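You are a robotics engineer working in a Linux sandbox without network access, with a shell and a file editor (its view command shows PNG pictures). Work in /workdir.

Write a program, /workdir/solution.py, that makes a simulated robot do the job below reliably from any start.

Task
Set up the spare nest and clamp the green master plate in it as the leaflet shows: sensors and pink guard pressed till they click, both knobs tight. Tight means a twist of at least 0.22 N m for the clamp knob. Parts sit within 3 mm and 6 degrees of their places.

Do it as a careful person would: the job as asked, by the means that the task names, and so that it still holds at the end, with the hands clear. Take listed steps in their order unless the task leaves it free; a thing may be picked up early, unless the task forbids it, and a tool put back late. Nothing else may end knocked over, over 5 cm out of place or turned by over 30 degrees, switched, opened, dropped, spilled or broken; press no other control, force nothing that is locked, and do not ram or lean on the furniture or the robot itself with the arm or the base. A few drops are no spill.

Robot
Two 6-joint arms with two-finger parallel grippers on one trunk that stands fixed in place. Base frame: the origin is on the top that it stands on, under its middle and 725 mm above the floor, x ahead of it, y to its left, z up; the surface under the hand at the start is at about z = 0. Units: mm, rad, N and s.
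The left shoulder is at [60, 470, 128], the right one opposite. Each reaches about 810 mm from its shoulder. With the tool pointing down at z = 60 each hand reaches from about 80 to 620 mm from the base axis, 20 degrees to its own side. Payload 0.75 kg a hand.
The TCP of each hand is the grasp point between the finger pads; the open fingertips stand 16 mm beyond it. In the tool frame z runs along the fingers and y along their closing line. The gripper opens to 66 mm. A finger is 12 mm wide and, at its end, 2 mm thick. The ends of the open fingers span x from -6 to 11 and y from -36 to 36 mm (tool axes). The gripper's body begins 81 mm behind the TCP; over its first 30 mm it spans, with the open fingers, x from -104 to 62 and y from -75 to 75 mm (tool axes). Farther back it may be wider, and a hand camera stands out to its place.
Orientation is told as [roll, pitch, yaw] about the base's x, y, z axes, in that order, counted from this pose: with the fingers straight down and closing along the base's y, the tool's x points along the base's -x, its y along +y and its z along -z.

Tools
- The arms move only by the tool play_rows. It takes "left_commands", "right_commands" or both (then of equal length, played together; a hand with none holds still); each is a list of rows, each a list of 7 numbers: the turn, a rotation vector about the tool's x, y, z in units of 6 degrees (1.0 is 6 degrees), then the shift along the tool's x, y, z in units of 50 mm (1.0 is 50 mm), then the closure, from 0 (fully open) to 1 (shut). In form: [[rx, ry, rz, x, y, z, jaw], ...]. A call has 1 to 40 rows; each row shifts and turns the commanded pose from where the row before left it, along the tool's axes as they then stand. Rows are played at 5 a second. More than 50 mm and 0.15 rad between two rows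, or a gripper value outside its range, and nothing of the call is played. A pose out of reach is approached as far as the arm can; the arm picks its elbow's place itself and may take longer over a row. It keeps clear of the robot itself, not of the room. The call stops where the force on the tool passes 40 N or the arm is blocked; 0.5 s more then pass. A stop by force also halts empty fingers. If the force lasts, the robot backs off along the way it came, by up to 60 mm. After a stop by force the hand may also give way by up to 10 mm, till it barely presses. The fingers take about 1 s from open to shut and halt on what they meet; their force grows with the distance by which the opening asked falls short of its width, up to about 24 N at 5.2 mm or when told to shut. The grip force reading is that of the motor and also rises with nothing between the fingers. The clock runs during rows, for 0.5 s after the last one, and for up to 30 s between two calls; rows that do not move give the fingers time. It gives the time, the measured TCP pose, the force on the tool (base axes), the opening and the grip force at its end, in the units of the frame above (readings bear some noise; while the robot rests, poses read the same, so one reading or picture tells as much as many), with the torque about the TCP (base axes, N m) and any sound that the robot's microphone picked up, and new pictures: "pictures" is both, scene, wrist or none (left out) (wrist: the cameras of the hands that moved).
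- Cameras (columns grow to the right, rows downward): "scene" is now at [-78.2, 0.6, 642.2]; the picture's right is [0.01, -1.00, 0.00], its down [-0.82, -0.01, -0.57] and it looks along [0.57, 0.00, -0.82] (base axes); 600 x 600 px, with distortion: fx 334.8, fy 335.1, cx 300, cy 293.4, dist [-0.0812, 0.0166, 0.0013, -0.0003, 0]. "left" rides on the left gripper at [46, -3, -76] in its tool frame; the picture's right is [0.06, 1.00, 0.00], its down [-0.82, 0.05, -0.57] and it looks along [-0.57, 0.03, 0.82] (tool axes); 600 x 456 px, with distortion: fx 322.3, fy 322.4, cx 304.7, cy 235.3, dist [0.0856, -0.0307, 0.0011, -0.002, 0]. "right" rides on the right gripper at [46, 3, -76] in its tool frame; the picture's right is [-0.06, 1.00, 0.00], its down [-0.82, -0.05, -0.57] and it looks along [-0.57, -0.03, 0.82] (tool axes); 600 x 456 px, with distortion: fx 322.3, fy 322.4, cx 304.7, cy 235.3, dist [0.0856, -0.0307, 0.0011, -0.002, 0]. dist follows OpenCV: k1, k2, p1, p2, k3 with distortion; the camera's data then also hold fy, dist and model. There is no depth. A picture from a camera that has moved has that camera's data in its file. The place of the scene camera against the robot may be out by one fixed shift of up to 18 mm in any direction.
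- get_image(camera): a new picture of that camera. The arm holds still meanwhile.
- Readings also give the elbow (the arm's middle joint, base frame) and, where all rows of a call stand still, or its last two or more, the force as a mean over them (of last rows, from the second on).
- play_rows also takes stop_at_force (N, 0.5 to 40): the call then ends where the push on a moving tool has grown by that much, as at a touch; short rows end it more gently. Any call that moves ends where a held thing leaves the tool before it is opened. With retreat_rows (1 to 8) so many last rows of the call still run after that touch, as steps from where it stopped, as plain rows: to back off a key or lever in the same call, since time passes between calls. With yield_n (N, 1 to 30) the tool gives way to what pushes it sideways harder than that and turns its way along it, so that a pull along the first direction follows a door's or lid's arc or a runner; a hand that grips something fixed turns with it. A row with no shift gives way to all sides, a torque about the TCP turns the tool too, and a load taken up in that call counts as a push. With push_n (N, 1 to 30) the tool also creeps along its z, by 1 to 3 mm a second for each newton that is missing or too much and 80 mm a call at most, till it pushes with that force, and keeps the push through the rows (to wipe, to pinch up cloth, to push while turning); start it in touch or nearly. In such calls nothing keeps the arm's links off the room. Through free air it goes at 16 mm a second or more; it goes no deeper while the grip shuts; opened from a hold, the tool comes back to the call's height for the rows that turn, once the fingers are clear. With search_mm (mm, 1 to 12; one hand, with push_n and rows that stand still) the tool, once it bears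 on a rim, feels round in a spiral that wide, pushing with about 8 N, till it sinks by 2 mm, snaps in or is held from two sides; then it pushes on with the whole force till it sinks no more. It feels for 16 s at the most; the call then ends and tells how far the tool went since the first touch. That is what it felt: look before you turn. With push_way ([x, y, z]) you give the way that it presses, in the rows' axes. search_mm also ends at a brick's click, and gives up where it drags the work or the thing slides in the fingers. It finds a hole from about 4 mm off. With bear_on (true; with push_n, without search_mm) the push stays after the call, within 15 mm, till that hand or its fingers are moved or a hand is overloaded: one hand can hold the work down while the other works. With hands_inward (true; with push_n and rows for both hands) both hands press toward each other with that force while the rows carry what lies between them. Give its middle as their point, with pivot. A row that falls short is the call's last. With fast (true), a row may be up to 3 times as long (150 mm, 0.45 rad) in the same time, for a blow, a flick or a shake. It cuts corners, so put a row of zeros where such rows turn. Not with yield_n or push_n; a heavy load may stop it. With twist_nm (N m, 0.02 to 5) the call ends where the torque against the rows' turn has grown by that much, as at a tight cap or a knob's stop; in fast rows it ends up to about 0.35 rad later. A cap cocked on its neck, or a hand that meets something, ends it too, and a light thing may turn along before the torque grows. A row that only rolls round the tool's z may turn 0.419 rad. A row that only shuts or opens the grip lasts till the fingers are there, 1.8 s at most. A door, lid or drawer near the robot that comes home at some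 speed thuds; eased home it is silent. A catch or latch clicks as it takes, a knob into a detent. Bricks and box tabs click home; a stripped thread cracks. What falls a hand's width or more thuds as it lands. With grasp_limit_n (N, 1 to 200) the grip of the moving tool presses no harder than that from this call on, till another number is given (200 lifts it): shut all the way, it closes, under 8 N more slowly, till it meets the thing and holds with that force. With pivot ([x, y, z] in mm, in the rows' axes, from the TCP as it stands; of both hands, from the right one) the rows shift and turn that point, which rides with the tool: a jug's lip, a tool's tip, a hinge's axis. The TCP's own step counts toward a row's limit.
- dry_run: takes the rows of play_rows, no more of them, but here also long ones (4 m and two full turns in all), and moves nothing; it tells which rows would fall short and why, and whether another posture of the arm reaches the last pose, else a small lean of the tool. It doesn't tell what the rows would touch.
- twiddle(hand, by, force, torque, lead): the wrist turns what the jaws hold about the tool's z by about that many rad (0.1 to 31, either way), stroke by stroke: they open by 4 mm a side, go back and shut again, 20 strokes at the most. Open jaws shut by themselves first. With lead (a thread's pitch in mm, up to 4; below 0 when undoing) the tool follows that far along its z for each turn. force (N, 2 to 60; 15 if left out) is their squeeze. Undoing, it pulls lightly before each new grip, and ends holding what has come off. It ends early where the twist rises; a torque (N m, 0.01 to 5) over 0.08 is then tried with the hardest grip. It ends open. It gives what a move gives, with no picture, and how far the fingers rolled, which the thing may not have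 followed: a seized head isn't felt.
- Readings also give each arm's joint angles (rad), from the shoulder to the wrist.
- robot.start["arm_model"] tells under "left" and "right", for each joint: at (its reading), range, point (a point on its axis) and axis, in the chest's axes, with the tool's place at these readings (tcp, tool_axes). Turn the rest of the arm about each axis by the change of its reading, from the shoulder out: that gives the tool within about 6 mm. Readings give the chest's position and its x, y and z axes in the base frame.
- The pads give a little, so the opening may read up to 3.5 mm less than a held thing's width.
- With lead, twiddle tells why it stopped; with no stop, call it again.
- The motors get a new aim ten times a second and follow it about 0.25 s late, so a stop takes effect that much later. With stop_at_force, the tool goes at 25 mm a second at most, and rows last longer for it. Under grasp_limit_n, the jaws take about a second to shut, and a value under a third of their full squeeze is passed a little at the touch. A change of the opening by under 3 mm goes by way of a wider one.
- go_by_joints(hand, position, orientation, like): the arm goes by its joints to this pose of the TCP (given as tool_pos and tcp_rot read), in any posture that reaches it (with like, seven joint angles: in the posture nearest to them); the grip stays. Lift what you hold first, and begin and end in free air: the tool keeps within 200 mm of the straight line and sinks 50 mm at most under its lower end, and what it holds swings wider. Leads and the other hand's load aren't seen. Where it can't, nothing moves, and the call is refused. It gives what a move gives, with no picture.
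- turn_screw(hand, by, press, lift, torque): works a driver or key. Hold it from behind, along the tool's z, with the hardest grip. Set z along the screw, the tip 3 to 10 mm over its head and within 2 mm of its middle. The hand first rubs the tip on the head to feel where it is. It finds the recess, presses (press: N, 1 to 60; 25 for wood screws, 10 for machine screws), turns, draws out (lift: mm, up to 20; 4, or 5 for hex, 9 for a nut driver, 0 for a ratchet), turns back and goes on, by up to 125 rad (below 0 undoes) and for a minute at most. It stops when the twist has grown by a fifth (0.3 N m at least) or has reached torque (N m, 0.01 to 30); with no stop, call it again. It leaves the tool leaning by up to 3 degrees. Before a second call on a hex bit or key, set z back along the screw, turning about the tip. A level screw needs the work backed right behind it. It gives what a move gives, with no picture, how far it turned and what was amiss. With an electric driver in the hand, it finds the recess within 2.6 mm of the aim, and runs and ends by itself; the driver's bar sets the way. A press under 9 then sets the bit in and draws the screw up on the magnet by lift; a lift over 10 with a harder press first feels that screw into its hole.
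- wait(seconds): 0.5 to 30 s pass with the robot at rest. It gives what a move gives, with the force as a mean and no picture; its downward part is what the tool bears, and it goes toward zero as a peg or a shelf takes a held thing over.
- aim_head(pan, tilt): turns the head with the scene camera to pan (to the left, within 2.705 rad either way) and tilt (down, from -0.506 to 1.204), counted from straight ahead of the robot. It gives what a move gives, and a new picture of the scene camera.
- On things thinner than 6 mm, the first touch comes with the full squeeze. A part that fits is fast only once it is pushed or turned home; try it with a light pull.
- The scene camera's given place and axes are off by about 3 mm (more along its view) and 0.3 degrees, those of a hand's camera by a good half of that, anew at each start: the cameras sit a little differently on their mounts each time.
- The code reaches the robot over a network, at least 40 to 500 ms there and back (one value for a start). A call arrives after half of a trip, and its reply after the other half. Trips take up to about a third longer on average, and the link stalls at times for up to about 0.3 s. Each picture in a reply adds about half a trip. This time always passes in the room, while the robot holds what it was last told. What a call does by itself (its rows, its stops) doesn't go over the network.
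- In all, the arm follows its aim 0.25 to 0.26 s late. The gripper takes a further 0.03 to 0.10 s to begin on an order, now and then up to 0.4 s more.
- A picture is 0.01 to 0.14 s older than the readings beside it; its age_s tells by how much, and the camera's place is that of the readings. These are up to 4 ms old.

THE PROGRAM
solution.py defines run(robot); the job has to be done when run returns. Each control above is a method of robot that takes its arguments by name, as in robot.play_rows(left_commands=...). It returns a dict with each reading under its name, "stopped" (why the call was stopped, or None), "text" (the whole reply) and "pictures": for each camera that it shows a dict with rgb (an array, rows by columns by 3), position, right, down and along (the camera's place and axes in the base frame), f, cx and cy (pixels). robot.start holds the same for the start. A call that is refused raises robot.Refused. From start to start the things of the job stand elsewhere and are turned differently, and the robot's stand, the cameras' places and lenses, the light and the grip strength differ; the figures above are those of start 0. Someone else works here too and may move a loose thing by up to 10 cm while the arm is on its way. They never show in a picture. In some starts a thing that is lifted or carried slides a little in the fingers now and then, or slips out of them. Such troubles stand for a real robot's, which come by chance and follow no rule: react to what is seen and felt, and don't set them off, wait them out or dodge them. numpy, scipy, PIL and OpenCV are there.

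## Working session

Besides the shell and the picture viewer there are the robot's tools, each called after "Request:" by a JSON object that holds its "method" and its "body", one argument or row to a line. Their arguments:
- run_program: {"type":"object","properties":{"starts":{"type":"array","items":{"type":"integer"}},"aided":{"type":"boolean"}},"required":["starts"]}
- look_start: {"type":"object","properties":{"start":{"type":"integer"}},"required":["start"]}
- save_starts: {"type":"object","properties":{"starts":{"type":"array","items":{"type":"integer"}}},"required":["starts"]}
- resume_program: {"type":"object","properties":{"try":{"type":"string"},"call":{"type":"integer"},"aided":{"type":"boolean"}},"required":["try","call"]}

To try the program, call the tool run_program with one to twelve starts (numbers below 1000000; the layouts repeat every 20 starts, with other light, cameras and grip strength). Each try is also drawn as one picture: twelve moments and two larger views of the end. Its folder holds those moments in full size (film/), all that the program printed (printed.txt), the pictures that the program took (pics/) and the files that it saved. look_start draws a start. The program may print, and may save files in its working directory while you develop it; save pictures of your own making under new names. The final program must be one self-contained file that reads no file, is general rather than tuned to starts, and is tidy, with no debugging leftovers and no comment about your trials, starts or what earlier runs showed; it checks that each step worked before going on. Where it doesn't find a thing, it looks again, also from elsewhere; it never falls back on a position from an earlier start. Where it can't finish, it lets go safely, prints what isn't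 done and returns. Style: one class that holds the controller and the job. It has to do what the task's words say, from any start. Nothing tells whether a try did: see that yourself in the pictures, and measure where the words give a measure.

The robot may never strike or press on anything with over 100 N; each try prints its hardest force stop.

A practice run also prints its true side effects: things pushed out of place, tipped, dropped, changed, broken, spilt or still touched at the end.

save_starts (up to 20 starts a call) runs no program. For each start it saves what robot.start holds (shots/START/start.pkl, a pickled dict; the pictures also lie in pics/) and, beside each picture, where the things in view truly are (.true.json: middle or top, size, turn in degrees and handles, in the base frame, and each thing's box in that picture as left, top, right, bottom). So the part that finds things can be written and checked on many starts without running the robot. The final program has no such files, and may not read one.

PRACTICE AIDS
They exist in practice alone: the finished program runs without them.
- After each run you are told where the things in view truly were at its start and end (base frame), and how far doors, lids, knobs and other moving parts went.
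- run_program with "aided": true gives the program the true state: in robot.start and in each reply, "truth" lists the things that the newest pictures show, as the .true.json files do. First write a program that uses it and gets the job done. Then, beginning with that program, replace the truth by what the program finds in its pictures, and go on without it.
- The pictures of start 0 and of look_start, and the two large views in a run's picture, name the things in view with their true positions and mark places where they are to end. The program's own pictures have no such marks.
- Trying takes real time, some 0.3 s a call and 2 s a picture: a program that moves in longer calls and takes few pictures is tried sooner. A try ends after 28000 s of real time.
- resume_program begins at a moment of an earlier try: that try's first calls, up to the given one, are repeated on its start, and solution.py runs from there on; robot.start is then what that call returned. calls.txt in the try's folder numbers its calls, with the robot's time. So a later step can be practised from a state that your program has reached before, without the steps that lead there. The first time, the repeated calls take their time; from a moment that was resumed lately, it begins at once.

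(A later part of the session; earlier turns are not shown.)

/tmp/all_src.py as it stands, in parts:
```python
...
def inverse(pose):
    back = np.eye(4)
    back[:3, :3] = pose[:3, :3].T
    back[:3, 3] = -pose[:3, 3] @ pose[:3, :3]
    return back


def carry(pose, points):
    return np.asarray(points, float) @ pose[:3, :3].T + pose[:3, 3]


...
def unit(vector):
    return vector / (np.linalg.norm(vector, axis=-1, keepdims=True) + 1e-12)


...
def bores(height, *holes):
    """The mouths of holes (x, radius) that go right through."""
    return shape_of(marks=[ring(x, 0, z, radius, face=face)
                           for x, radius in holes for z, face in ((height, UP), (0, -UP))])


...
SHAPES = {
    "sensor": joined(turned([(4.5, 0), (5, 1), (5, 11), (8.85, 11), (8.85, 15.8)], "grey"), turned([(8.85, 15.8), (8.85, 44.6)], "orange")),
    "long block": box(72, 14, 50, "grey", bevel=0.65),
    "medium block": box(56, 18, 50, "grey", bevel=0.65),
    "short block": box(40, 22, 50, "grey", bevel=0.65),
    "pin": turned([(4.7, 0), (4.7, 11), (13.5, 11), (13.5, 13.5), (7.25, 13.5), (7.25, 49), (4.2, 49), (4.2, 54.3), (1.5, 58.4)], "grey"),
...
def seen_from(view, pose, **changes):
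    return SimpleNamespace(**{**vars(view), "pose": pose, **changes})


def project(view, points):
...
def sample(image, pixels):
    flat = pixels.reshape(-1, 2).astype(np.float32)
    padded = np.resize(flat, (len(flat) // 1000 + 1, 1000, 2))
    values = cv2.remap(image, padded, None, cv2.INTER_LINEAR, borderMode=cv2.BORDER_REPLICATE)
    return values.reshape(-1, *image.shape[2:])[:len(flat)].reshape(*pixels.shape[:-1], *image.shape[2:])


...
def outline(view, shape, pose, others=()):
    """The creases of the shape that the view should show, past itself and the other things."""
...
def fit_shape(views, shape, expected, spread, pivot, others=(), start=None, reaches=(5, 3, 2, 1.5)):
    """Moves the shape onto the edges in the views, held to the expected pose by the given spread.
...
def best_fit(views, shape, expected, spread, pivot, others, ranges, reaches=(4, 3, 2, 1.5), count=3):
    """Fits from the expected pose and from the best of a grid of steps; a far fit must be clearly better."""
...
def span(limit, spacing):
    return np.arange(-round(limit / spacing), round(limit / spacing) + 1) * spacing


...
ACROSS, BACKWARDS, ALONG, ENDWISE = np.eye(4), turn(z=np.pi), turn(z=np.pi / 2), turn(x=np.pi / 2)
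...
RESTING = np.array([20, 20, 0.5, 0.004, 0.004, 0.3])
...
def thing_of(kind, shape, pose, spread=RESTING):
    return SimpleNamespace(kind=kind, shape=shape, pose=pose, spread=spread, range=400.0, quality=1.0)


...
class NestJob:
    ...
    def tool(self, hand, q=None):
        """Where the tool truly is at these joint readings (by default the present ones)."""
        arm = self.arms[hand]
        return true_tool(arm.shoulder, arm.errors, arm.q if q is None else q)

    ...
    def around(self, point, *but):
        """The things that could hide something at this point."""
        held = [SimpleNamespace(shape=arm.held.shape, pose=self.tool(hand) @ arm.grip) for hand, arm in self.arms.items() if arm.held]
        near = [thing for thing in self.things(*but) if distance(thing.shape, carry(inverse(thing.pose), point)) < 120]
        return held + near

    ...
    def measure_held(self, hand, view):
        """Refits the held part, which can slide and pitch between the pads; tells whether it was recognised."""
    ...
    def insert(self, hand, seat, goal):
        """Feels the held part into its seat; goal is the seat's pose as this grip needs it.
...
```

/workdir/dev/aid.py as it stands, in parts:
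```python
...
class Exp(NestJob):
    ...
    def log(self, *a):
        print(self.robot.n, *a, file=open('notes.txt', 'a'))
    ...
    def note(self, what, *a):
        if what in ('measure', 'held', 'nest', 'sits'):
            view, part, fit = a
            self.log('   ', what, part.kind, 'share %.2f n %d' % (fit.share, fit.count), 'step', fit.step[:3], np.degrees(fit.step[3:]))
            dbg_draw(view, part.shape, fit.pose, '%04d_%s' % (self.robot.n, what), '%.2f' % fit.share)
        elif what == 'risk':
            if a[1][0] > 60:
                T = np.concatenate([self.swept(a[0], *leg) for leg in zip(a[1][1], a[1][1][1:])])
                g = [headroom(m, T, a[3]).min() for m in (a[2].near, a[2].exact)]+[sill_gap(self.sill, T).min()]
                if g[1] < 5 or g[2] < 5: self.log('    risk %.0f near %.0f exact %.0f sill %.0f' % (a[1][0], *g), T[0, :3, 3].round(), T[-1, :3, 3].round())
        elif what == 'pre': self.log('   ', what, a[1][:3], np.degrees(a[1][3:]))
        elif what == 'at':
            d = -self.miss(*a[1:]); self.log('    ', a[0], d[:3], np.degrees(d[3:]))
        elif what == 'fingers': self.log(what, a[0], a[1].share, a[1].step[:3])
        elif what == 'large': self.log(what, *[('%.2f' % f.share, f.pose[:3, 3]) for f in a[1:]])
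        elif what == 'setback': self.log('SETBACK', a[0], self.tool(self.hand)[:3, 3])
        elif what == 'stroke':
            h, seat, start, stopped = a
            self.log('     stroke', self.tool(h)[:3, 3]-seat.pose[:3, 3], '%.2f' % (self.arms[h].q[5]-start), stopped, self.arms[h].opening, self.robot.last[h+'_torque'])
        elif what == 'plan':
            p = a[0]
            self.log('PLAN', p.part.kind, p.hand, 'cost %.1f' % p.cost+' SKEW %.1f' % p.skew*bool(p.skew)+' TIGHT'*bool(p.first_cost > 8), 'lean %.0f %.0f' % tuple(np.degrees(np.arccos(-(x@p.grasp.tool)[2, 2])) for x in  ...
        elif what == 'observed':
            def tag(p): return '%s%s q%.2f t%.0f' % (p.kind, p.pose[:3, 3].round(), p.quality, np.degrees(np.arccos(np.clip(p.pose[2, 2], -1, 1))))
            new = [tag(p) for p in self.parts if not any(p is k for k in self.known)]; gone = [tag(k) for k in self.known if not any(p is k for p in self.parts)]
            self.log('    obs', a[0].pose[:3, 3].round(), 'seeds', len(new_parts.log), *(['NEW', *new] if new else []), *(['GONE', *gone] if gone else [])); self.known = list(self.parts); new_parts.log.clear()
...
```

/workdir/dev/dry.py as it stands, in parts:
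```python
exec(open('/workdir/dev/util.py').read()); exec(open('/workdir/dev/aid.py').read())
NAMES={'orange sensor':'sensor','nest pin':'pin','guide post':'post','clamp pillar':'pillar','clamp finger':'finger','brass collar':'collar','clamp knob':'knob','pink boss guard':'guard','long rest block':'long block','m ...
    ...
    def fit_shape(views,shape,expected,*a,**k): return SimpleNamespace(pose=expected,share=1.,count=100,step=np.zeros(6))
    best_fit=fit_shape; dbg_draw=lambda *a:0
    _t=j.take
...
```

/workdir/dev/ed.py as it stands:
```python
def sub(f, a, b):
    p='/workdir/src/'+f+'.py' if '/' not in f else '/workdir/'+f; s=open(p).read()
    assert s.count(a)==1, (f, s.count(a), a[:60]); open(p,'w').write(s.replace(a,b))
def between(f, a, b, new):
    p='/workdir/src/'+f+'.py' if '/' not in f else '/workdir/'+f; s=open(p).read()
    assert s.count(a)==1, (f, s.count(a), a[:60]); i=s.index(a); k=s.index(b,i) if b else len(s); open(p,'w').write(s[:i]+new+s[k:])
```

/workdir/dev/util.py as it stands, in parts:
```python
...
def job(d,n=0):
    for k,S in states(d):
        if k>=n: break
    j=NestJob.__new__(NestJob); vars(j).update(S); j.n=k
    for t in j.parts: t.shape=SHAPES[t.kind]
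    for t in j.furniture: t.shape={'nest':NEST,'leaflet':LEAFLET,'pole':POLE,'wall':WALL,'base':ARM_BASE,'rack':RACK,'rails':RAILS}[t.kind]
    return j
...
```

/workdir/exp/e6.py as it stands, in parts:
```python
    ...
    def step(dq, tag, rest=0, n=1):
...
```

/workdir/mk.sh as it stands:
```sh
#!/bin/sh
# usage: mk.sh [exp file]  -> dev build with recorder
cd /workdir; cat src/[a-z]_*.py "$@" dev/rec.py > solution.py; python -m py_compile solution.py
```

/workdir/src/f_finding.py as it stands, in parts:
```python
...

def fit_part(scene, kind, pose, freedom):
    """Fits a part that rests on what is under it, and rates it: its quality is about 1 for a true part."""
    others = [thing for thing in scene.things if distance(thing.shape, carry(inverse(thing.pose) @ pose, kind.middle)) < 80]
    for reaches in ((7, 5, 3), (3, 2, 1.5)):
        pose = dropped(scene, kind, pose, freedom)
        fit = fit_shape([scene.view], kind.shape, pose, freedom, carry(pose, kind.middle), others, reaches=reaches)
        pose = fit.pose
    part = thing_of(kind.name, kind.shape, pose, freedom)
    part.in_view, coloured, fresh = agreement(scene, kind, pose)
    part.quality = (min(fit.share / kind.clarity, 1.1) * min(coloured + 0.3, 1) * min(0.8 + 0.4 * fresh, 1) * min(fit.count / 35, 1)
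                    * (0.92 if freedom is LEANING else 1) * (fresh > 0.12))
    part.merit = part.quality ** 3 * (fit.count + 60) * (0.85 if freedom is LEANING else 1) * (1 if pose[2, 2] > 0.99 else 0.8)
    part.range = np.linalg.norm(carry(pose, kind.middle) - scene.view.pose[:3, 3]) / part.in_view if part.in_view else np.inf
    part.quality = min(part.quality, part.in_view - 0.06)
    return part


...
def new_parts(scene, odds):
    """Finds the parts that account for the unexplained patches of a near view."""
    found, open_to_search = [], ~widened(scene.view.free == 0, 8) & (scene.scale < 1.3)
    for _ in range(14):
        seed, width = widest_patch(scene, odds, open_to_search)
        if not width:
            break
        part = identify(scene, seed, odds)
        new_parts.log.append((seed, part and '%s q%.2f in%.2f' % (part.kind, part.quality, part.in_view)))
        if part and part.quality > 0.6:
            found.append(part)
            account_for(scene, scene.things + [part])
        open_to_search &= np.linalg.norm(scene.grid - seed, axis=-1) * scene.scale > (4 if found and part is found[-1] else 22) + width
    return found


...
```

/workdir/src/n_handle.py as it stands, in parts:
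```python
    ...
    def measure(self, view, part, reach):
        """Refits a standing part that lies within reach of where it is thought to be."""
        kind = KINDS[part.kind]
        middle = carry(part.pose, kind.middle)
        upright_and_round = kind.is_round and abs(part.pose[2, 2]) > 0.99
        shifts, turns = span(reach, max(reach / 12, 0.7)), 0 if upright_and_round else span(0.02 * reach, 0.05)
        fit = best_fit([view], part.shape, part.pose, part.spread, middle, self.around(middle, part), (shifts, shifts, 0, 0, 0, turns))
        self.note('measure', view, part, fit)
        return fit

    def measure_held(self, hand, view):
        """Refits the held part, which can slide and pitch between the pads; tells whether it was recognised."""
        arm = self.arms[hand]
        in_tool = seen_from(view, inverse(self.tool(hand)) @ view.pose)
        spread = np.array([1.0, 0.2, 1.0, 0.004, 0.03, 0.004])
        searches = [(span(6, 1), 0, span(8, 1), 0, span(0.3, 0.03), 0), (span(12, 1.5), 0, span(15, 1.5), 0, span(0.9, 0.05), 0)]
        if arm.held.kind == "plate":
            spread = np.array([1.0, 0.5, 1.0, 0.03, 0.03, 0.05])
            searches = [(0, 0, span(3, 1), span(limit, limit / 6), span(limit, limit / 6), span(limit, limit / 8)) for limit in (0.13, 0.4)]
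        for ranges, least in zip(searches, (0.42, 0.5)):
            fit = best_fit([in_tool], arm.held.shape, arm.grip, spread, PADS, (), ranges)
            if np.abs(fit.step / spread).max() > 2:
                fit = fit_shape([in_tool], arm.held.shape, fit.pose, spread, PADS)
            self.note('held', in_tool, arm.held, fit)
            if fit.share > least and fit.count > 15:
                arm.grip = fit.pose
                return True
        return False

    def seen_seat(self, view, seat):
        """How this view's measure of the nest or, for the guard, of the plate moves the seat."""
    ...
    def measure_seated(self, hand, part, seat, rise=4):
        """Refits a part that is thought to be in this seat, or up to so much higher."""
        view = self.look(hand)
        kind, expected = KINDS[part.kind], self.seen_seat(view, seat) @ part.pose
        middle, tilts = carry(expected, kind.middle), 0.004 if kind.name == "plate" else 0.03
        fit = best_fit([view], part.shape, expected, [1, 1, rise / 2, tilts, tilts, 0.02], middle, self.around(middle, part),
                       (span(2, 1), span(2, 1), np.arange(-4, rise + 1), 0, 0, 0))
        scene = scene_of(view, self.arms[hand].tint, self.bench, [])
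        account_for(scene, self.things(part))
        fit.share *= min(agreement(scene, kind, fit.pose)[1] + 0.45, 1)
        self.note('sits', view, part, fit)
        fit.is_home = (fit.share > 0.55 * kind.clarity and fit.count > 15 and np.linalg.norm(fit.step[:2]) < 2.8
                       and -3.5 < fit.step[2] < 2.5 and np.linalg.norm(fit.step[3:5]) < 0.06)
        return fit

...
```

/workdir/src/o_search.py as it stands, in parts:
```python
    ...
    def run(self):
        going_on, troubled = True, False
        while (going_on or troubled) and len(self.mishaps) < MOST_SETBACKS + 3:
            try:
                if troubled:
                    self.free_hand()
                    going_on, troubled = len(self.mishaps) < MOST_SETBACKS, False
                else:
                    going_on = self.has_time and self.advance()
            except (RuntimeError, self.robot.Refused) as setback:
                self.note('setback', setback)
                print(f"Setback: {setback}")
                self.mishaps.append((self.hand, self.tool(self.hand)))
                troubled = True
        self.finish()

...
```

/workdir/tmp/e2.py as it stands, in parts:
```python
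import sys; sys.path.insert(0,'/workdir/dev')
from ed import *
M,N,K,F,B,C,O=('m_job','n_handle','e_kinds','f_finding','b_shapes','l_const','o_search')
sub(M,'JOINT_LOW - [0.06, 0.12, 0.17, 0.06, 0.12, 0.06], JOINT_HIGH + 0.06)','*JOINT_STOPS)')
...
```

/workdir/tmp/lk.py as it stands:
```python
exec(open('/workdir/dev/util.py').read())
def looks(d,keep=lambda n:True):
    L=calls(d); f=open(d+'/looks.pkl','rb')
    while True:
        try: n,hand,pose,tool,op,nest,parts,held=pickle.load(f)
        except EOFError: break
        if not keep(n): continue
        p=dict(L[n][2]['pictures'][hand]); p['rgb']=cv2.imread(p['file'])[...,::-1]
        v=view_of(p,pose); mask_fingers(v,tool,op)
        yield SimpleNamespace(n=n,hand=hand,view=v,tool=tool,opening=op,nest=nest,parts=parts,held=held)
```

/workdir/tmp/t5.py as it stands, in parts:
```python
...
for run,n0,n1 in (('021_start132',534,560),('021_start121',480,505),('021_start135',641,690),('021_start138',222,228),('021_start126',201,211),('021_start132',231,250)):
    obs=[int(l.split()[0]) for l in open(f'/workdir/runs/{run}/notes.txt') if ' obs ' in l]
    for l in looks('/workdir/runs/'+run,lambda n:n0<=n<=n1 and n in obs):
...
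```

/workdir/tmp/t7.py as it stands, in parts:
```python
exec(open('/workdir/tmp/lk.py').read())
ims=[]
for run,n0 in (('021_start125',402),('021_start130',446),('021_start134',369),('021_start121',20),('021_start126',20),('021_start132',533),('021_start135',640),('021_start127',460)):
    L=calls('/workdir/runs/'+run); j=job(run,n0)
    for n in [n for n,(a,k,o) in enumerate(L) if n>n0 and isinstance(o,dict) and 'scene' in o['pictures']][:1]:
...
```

View /workdir/tmp/a.png

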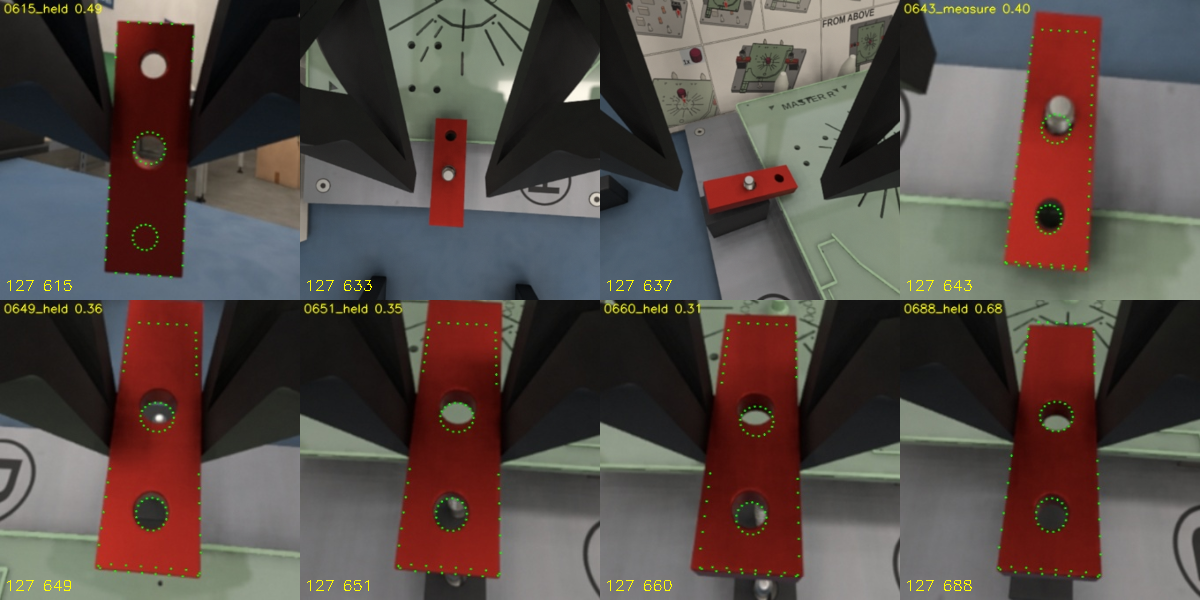

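```bash
cd /workdir; export OMP_NUM_THREADS=1; cat > tmp/t8.py <<'E'
exec(open('/workdir/tmp/lk.py').read())
S=SHAPES['finger']
def ratio(view,pose,others=()):
    F=[fit_shape([view],S,pose@spin,[0.3]*3+[0.003]*3,pose[:3,3],others,reaches=(2,1.5)) for spin in (ACROSS,BACKWARDS)]
    H=bores(10,(25,3.5)); out=[]
    for spin in (ACROSS,BACKWARDS):
        e=outline(view,H,pose@spin,others)
        if len(e)<5: out.append(-1); continue
        # contrast inside ring vs around
        P=carry(pose@spin,e[:,0]); c=P.mean(0); ins=sample(view.tones,project(view,np.concatenate([c+(P-c)*k for k in (.1,.4,.7,1.0)]))); ou=sample(view.tones,project(view,c+(P-c)*2.0))
        m=np.median(ou,0); out.append(np.percentile(np.linalg.norm(ins-m,axis=1),75)/(np.linalg.norm(m)+20))
    return (F[1].count*F[1].share+1)/(F[0].count*F[0].share+1),*out
for run in sorted(os.path.basename(d) for d in glob.glob('/workdir/runs/02[01]*')):
    N={}
    for l in open(f'/workdir/runs/{run}/notes.txt'):
        w=l.split()
        if w[1:3] in (['held','finger'],['sits','finger']): N[int(w[0])]=w[1]
    if not N: continue
    j=job(run,min(N)-10); res={'held':[],'sits':[]}
    for l in looks('/workdir/runs/'+run,lambda n:n in N):
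        if N[l.n]=='held':
            arm=j.arms[l.hand]; arm.held=thing_of('finger',S,np.eye(4)); arm.grip=l.held[1]; j.tool=lambda h,q=None:l.tool
            ok=j.measure_held(l.hand,l.view); arm.held=None
            if ok: res['held'].append('%d:%.2f(%.2f/%.2f)'%(l.n,*ratio(seen_from(l.view,inverse(l.tool)@l.view.pose),arm.grip)))
        else:
            pose=min((p for k,p in l.parts if k=='finger'),key=lambda p:np.linalg.norm(p[:3,3]-l.tool[:3,3]))
            mid=carry(pose,[0,0,5]); f=best_fit([l.view],S,pose,[1,1,2,.03,.03,.02],mid,[j.nest],(span(2,1),span(2,1),np.arange(-4,5),0,0,0))
            res['sits'].append('%d:%.2f(%.2f/%.2f)'%(l.n,*ratio(l.view,f.pose,[j.nest])))
    print(run[-3:],'H',*res['held'],' S',*res['sits'])
E
timeout 550 python tmp/t8.py
```

```text
100 H 417:0.65(0.74/0.05) 419:0.62(0.57/0.04) 430:0.62(0.58/0.04) 440:0.68(0.63/0.05) 450:0.66(0.97/0.05) 469:0.66(0.74/0.04) 471:0.68(0.63/0.07)  S 460:0.78(-1.00/0.02) 480:0.80(-1.00/0.02)
101 H 635:0.68(0.71/0.04) 637:0.76(0.71/0.05) 651:0.82(1.01/0.02) 653:0.89(0.95/0.01) 660:0.80(0.86/0.01) 678:0.96(0.73/0.02) 680:0.84(0.52/0.04)  S 669:0.87(1.26/0.01) 690:0.76(0.47/0.02)
102 H 452:0.68(0.68/0.04) 454:0.72(0.66/0.04) 468:0.75(0.90/0.01) 470:0.67(0.51/0.01) 489:0.74(0.82/0.06) 491:0.69(0.53/0.04)  S 480:0.75(0.39/0.02) 499:0.83(0.17/0.02)
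103 H 600:0.72(0.85/0.04) 602:0.61(0.52/0.03) 620:0.77(0.84/0.03) 622:0.79(0.53/0.04)  S 612:0.85(-1.00/0.02) 631:0.85(0.47/0.01)
104 H 497:0.85(0.92/0.02) 499:0.89(0.73/0.01) 518:0.74(0.86/0.01) 520:0.76(0.64/0.01)  S 509:0.72(0.35/0.01) 530:0.72(-1.00/0.02)
105 H 631:0.81(0.98/0.04) 633:0.78(0.49/0.02) 652:0.88(0.80/0.02) 654:0.63(0.53/0.04) 664:0.82(0.53/0.02) 671:0.76(0.51/0.01)  S 643:0.74(0.38/0.01) 681:0.83(0.32/0.02)
109 H 394:0.96(0.85/0.02) 396:0.79(0.74/0.01) 409:0.72(0.83/0.02) 411:0.77(0.50/0.03) 427:0.85(0.91/0.01) 429:0.80(0.53/0.01) 435:0.80(0.71/0.02)  S 418:0.71(0.51/0.01) 444:0.85(0.24/0.02)
110 H 492:0.67(0.83/0.02) 494:0.65(0.77/0.02) 506:0.82(0.76/0.03) 508:0.82(0.51/0.02) 528:0.87(0.98/0.01) 530:0.78(0.49/0.02)  S 518:0.72(0.39/0.01) 537:0.89(0.23/0.02)
111 H 386:0.63(0.72/0.02) 388:0.73(0.70/0.01) 401:0.66(0.82/0.01) 403:1.05(0.53/0.02) 421:0.72(0.64/0.03) 423:0.89(0.66/0.06) 436:0.72(0.76/0.01) 438:0.80(0.53/0.02)  S 412:0.86(0.43/0.01) 446:0.73(0.63/0.01)
113 H 493:0.72(0.72/0.03) 495:0.82(0.68/0.08) 507:0.80(0.85/0.01) 509:0.91(0.53/0.03) 529:0.78(0.91/0.04) 531:0.89(0.51/0.02)  S 518:0.66(0.41/0.02) 538:0.80(0.78/0.02)
117 H 544:0.80(0.74/0.02) 546:0.87(0.51/0.02) 562:0.92(0.64/0.04) 564:0.72(0.53/0.05) 571:0.79(0.53/0.06)  S 553:0.81(0.61/0.01) 581:0.78(0.38/0.02)
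119 H 416:0.63(0.77/0.14) 418:0.69(0.69/0.04) 431:0.96(1.03/0.02) 433:0.79(0.52/0.01) 450:0.65(0.78/0.01) 452:0.73(0.53/0.04)  S 441:0.73(-1.00/0.01) 462:0.77(0.47/0.02)
121 H 460:0.93(0.80/0.03) 462:0.88(0.70/0.01) 474:0.96(0.74/0.05)  S 483:1.00(-1.00/-1.00) 497:1.00(-1.00/-1.00) 525:1.00(-1.00/-1.00) 543:1.00(-1.00/-1.00) 639:1.00(-1.00/-1.00) 657:1.00(-1.00/-1.00)
126 H 465:0.92(0.76/0.04) 486:0.72(0.66/0.02) 488:0.56(0.58/0.05) 505:0.88(0.83/0.02) 507:0.82(0.52/0.02)  S 473:1.06(0.49/-1.00) 496:0.88(0.16/0.01) 515:0.81(-1.00/0.01)
127 H 440:0.68(0.68/0.03) 442:0.73(0.67/0.08) 456:0.66(0.72/0.01) 514:0.71(0.66/0.07) 516:0.67(0.55/0.05) 615:1.17(0.01/2.29) 617:1.18(0.02/1.01) 622:1.60(0.02/0.96) 686:0.67(0.89/0.03) 688:0.80(0.50/0.03)  S 464:1.00(-1.00/-1.00) 482:1.00(-1.00/-1.00) 496:1.00(-1.00/-1.00) 525:0.85(0.17/0.03) 527:0.75(0.44/0.01) 633:1.47(0.01/0.73) 635:1.53(0.01/0.66) 637:1.33(0.01/0.70) 698:0.76(-1.00/0.02)
128 H 508:0.70(0.65/0.04) 526:0.63(0.60/0.03) 528:0.65(0.66/0.04) 546:0.74(0.91/0.02) 548:0.71(0.54/0.03)  S 516:1.00(-1.00/-1.00) 537:0.79(-1.00/0.03) 557:0.80(-1.00/0.01)
132 H 514:1.00(0.72/0.11) 516:0.96(0.70/0.03) 529:0.96(0.70/0.04)  S 537:1.00(-1.00/-1.00) 547:1.00(-1.00/-1.00) 653:1.00(-1.00/-1.00) 671:1.00(-1.00/-1.00) 759:1.00(-1.00/-1.00) 777:1.00(-1.00/-1.00)
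135 H 485:0.62(0.82/0.02) 487:0.69(0.52/0.04) 503:0.93(0.87/0.01) 505:0.96(0.77/0.01) 521:0.66(0.73/0.01) 523:0.74(0.51/0.02)  S 496:0.94(-1.00/0.01) 532:0.83(0.47/0.01)
137 H 510:0.91(0.89/0.01) 512:0.73(0.54/0.05) 519:0.91(0.55/0.05) 540:0.78(0.75/0.06) 542:0.73(0.63/0.08) 558:0.70(0.98/0.03) 560:0.74(0.53/0.02)  S 529:0.80(-1.00/0.02) 569:0.76(-1.00/0.01)
```

```bash
cd /workdir; export OMP_NUM_THREADS=1; python - <<'E'
import sys; sys.path.insert(0,'/workdir/dev')
from ed import *
F,N,B,O='f_finding','n_handle','b_shapes','o_search'
sub(F,'def fit_part(','''def hole_contrast(view, pose, others):
    """How plainly the dowel hole of a clamp finger at this pose shows; a middling value where the view cannot tell."""
    rim = carry(pose, outline(view, DOWEL_HOLE, pose, others)[:, 0])
    if len(rim) < 12 or abs(unit(view.pose[:3, 3] - rim[0]) @ pose[:3, 2]) < 0.35:
        return 0.17
    rings = rim.mean(0) + (rim - rim.mean(0)) * np.reshape([0.1, 0.4, 0.7, 1, 2], (-1, 1, 1))
    *inside, outside = sample(view.tones, project(view, rings))
    face = np.median(outside, 0)
    return np.percentile(np.linalg.norm(inside - face, axis=-1), 75) / (np.linalg.norm(face) + 20)


def is_reversed(view, part, pose, others=()):
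    """Whether the part is a clamp finger that lies end for end to this pose."""
    return part.kind == "finger" and hole_contrast(view, pose @ BACKWARDS, others) > 2 * hole_contrast(view, pose, others) + 0.05


def fit_part(''')
sub(B,'''}


RACK =''','''}
DOWEL_HOLE = bores(10, (25, 3.5))
RACK =''')
sub(N,'''        self.note('measure', view, part, fit)
''','''        if is_reversed(view, part, fit.pose, self.around(middle, part)):
            fit.pose = fit.pose @ BACKWARDS
        self.note('measure', view, part, fit)
''')
sub(N,'''                arm.grip = fit.pose
                return True''','''                arm.grip = fit.pose
                if is_reversed(in_tool, arm.held, fit.pose):
                    arm.grip = fit.pose @ BACKWARDS
                    raise RuntimeError("the finger is held end for end")
                return True''')
sub(N,'''                       and -3.5 < fit.step[2] < 2.5 and np.linalg.norm(fit.step[3:5]) < 0.06)''','''                       and -3.5 < fit.step[2] < 2.5 and np.linalg.norm(fit.step[3:5]) < 0.06
                       and not is_reversed(view, part, fit.pose, [self.nest]))''')
sub(O,'''            except (RuntimeError, self.robot.Refused) as setback:
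                self.note(''','''            except Exception as setback:
                self.note(''')
sub('dev/aid.py','''self.log('SETBACK', a[0], self.tool(self.hand)[:3, 3])''','''self.log('SETBACK', a[0], self.tool(self.hand)[:3, 3], '' if isinstance(a[0], RuntimeError) else 'BUG ' + _tb.format_exc().replace('\\n', ' | '))''')
E
python - <<'E'
s=open('/workdir/tmp/t8.py').read()
i=s.index('def ratio'); k=s.index('for run in')
s=s[:i]+'''def ratio(view,pose,others=()):
    return float(is_reversed(view,thing_of('finger',S,pose),pose,others)),hole_contrast(view,pose,others),hole_contrast(view,pose@BACKWARDS,others)
'''+s[k:].replace("['sits','finger'])","['sits','finger'],['measure','finger'])").replace("mid=carry(pose,[0,0,5]); f=best_fit(","mid=carry(pose,[0,0,5]); f=best_fit([l.view],S,pose,RESTING,mid,[],(span(15,1.2),span(15,1.2),0,0,0,span(.3,.05))) if N[l.n]=='measure' else best_fit(").replace("""print(run[-3:],'H',*res['held'],' S',*res['sits'])""","""print(run[-3:],len(res['held']),len(res['sits']),[x for x in res['held']+res['sits'] if ':1.00' in x or float(x[-5:-1])>.18])""")
open('/workdir/tmp/t8b.py','w').write(s)
E
timeout 550 python tmp/t8b.py
```

```text
100 7 4 []
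101 7 5 []
102 6 5 []
103 4 4 []
104 4 4 []
105 6 4 []
109 7 5 []
110 6 5 []
111 8 6 []
113 6 5 []
117 5 4 []
119 6 5 []
121 3 9 []
126 5 6 []Traceback (most recent call last):
  File "/workdir/tmp/t8b.py", line 15, in <module>
    ok=j.measure_held(l.hand,l.view); arm.held=None
  File "/tmp/all_src.py", line 1469, in measure_held
    raise RuntimeError("the finger is held end for end")
RuntimeError: the finger is held end for end
```

```bash
cd /workdir; export OMP_NUM_THREADS=1; python - <<'E'
s=open('/workdir/tmp/t8b.py').read()
s=s.replace("            ok=j.measure_held(l.hand,l.view); arm.held=None","            try: ok=j.measure_held(l.hand,l.view)\n            except RuntimeError: print('   reversed',l.n); ok=0\n            arm.held=None").replace("02[01]*","021*1[23][2578]")
open('/workdir/tmp/t8b.py','w').write(s)
E
timeout 550 python tmp/t8b.py; timeout 200 python dev/dry.py 3 | tail -2; ./mk.sh dev/aid.py dev/drop.py
```

```text
   reversed 615
   reversed 617
   reversed 622
127 7 18 ['607:1.00(0.17/1.40)', '633:1.00(0.01/0.73)', '635:1.00(0.01/0.66)', '637:1.00(0.01/0.70)']
128 5 6 []
132 3 8 []
135 6 5 []
137 7 5 []
Traceback (most recent call last):
  File "/tmp/all_src.py", line 2005, in run
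    going_on = self.has_time and self.advance()
                                 ~~~~~~~~~~~~^^
  File "<string>", line 21, in advance
  File "/tmp/all_src.py", line 1978, in advance
    self.move(plan)
    ~~~~~~~~~^^^^^^
  File "/tmp/all_src.py", line 1709, in move
    self.take(plan)
    ~~~~~~~~~^^^^^^
  File "/workdir/dev/dry.py", line 46, in take
    def take(p): W[0]=p.grasp.width; j.log('  first %.1f'%p.first_cost,'SKEW %.1f'%p.skew*bool(p.skew),'TIGHT'*int(p.first_cost>8)); _t(p)
                                                                                                                                     ~~^^^
  File "/tmp/all_src.py", line 1521, in take
    part = self.find_again(plan)
  File "/tmp/all_src.py", line 1488, in find_again
    fit = self.measure(view, plan.part, 15)
  File "/tmp/all_src.py", line 1446, in measure
    if is_reversed(view, part, fit.pose, self.around(middle, part)):
       ~~~~~~~~~~~^^^^^^^^^^^^^^^^^^^^^^^^^^^^^^^^^^^^^^^^^^^^^^^^^
  File "/tmp/all_src.py", line 881, in is_reversed
    return part.kind == "finger" and hole_contrast(view, pose @ BACKWARDS, others) > 2 * hole_contrast(view, pose, others) + 0.05
                                     ~~~~~~~~~~~~~^^^^^^^^^^^^^^^^^^^^^^^^^^^^^^^^
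  File "/tmp/all_src.py", line 870, in hole_contrast
    rim = carry(pose, outline(view, DOWEL_HOLE, pose, others)[:, 0])
                      ~~~~~~~^^^^^^^^^^^^^^^^^^^^^^^^^^^^^^^^
  File "/tmp/all_src.py", line 408, in outline
    shown &= sample(view.free, project(view, carry(pose, edges[:, 0]))) > 0.99
                    ^^^^^^^^^
AttributeError: 'types.SimpleNamespace' object has no attribute 'free'

During handling of the above exception, another exception occurred:

Traceback (most recent call last):
  File "/workdir/dev/dry.py", line 48, in <module>
    t0=time.time(); j.run(); print(i,'calls',r.n,'rows',r.rows,'cpu %.0f'%(time.time()-t0),'moves',open('notes.txt').read().count('PLAN'),flush=True)
                    ~~~~~^^
  File "/tmp/all_src.py", line 2007, in run
    self.note('setback', setback)
    ~~~~~~~~~^^^^^^^^^^^^^^^^^^^^
  File "<string>", line 44, in note
NameError: name '_tb' is not defined. Did you mean: '_t'?
```

```bash
cd /workdir; export OMP_NUM_THREADS=1; sed -i 's/    best_fit=fit_shape; dbg_draw=lambda \*a:0/    best_fit=fit_shape; dbg_draw=is_reversed=lambda *a:0; import traceback as _tb/' dev/dry.py; timeout 200 python dev/dry.py 3 | tail -2; ./mk.sh dev/aid.py dev/drop.py; df -h /workdir | tail -1
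```

```text
The nest is set up and the plate is clamped.
3 calls 385 rows 3355 cpu 23 moves 27
/dev/vda        252G  4.1G   78G   6% /
```

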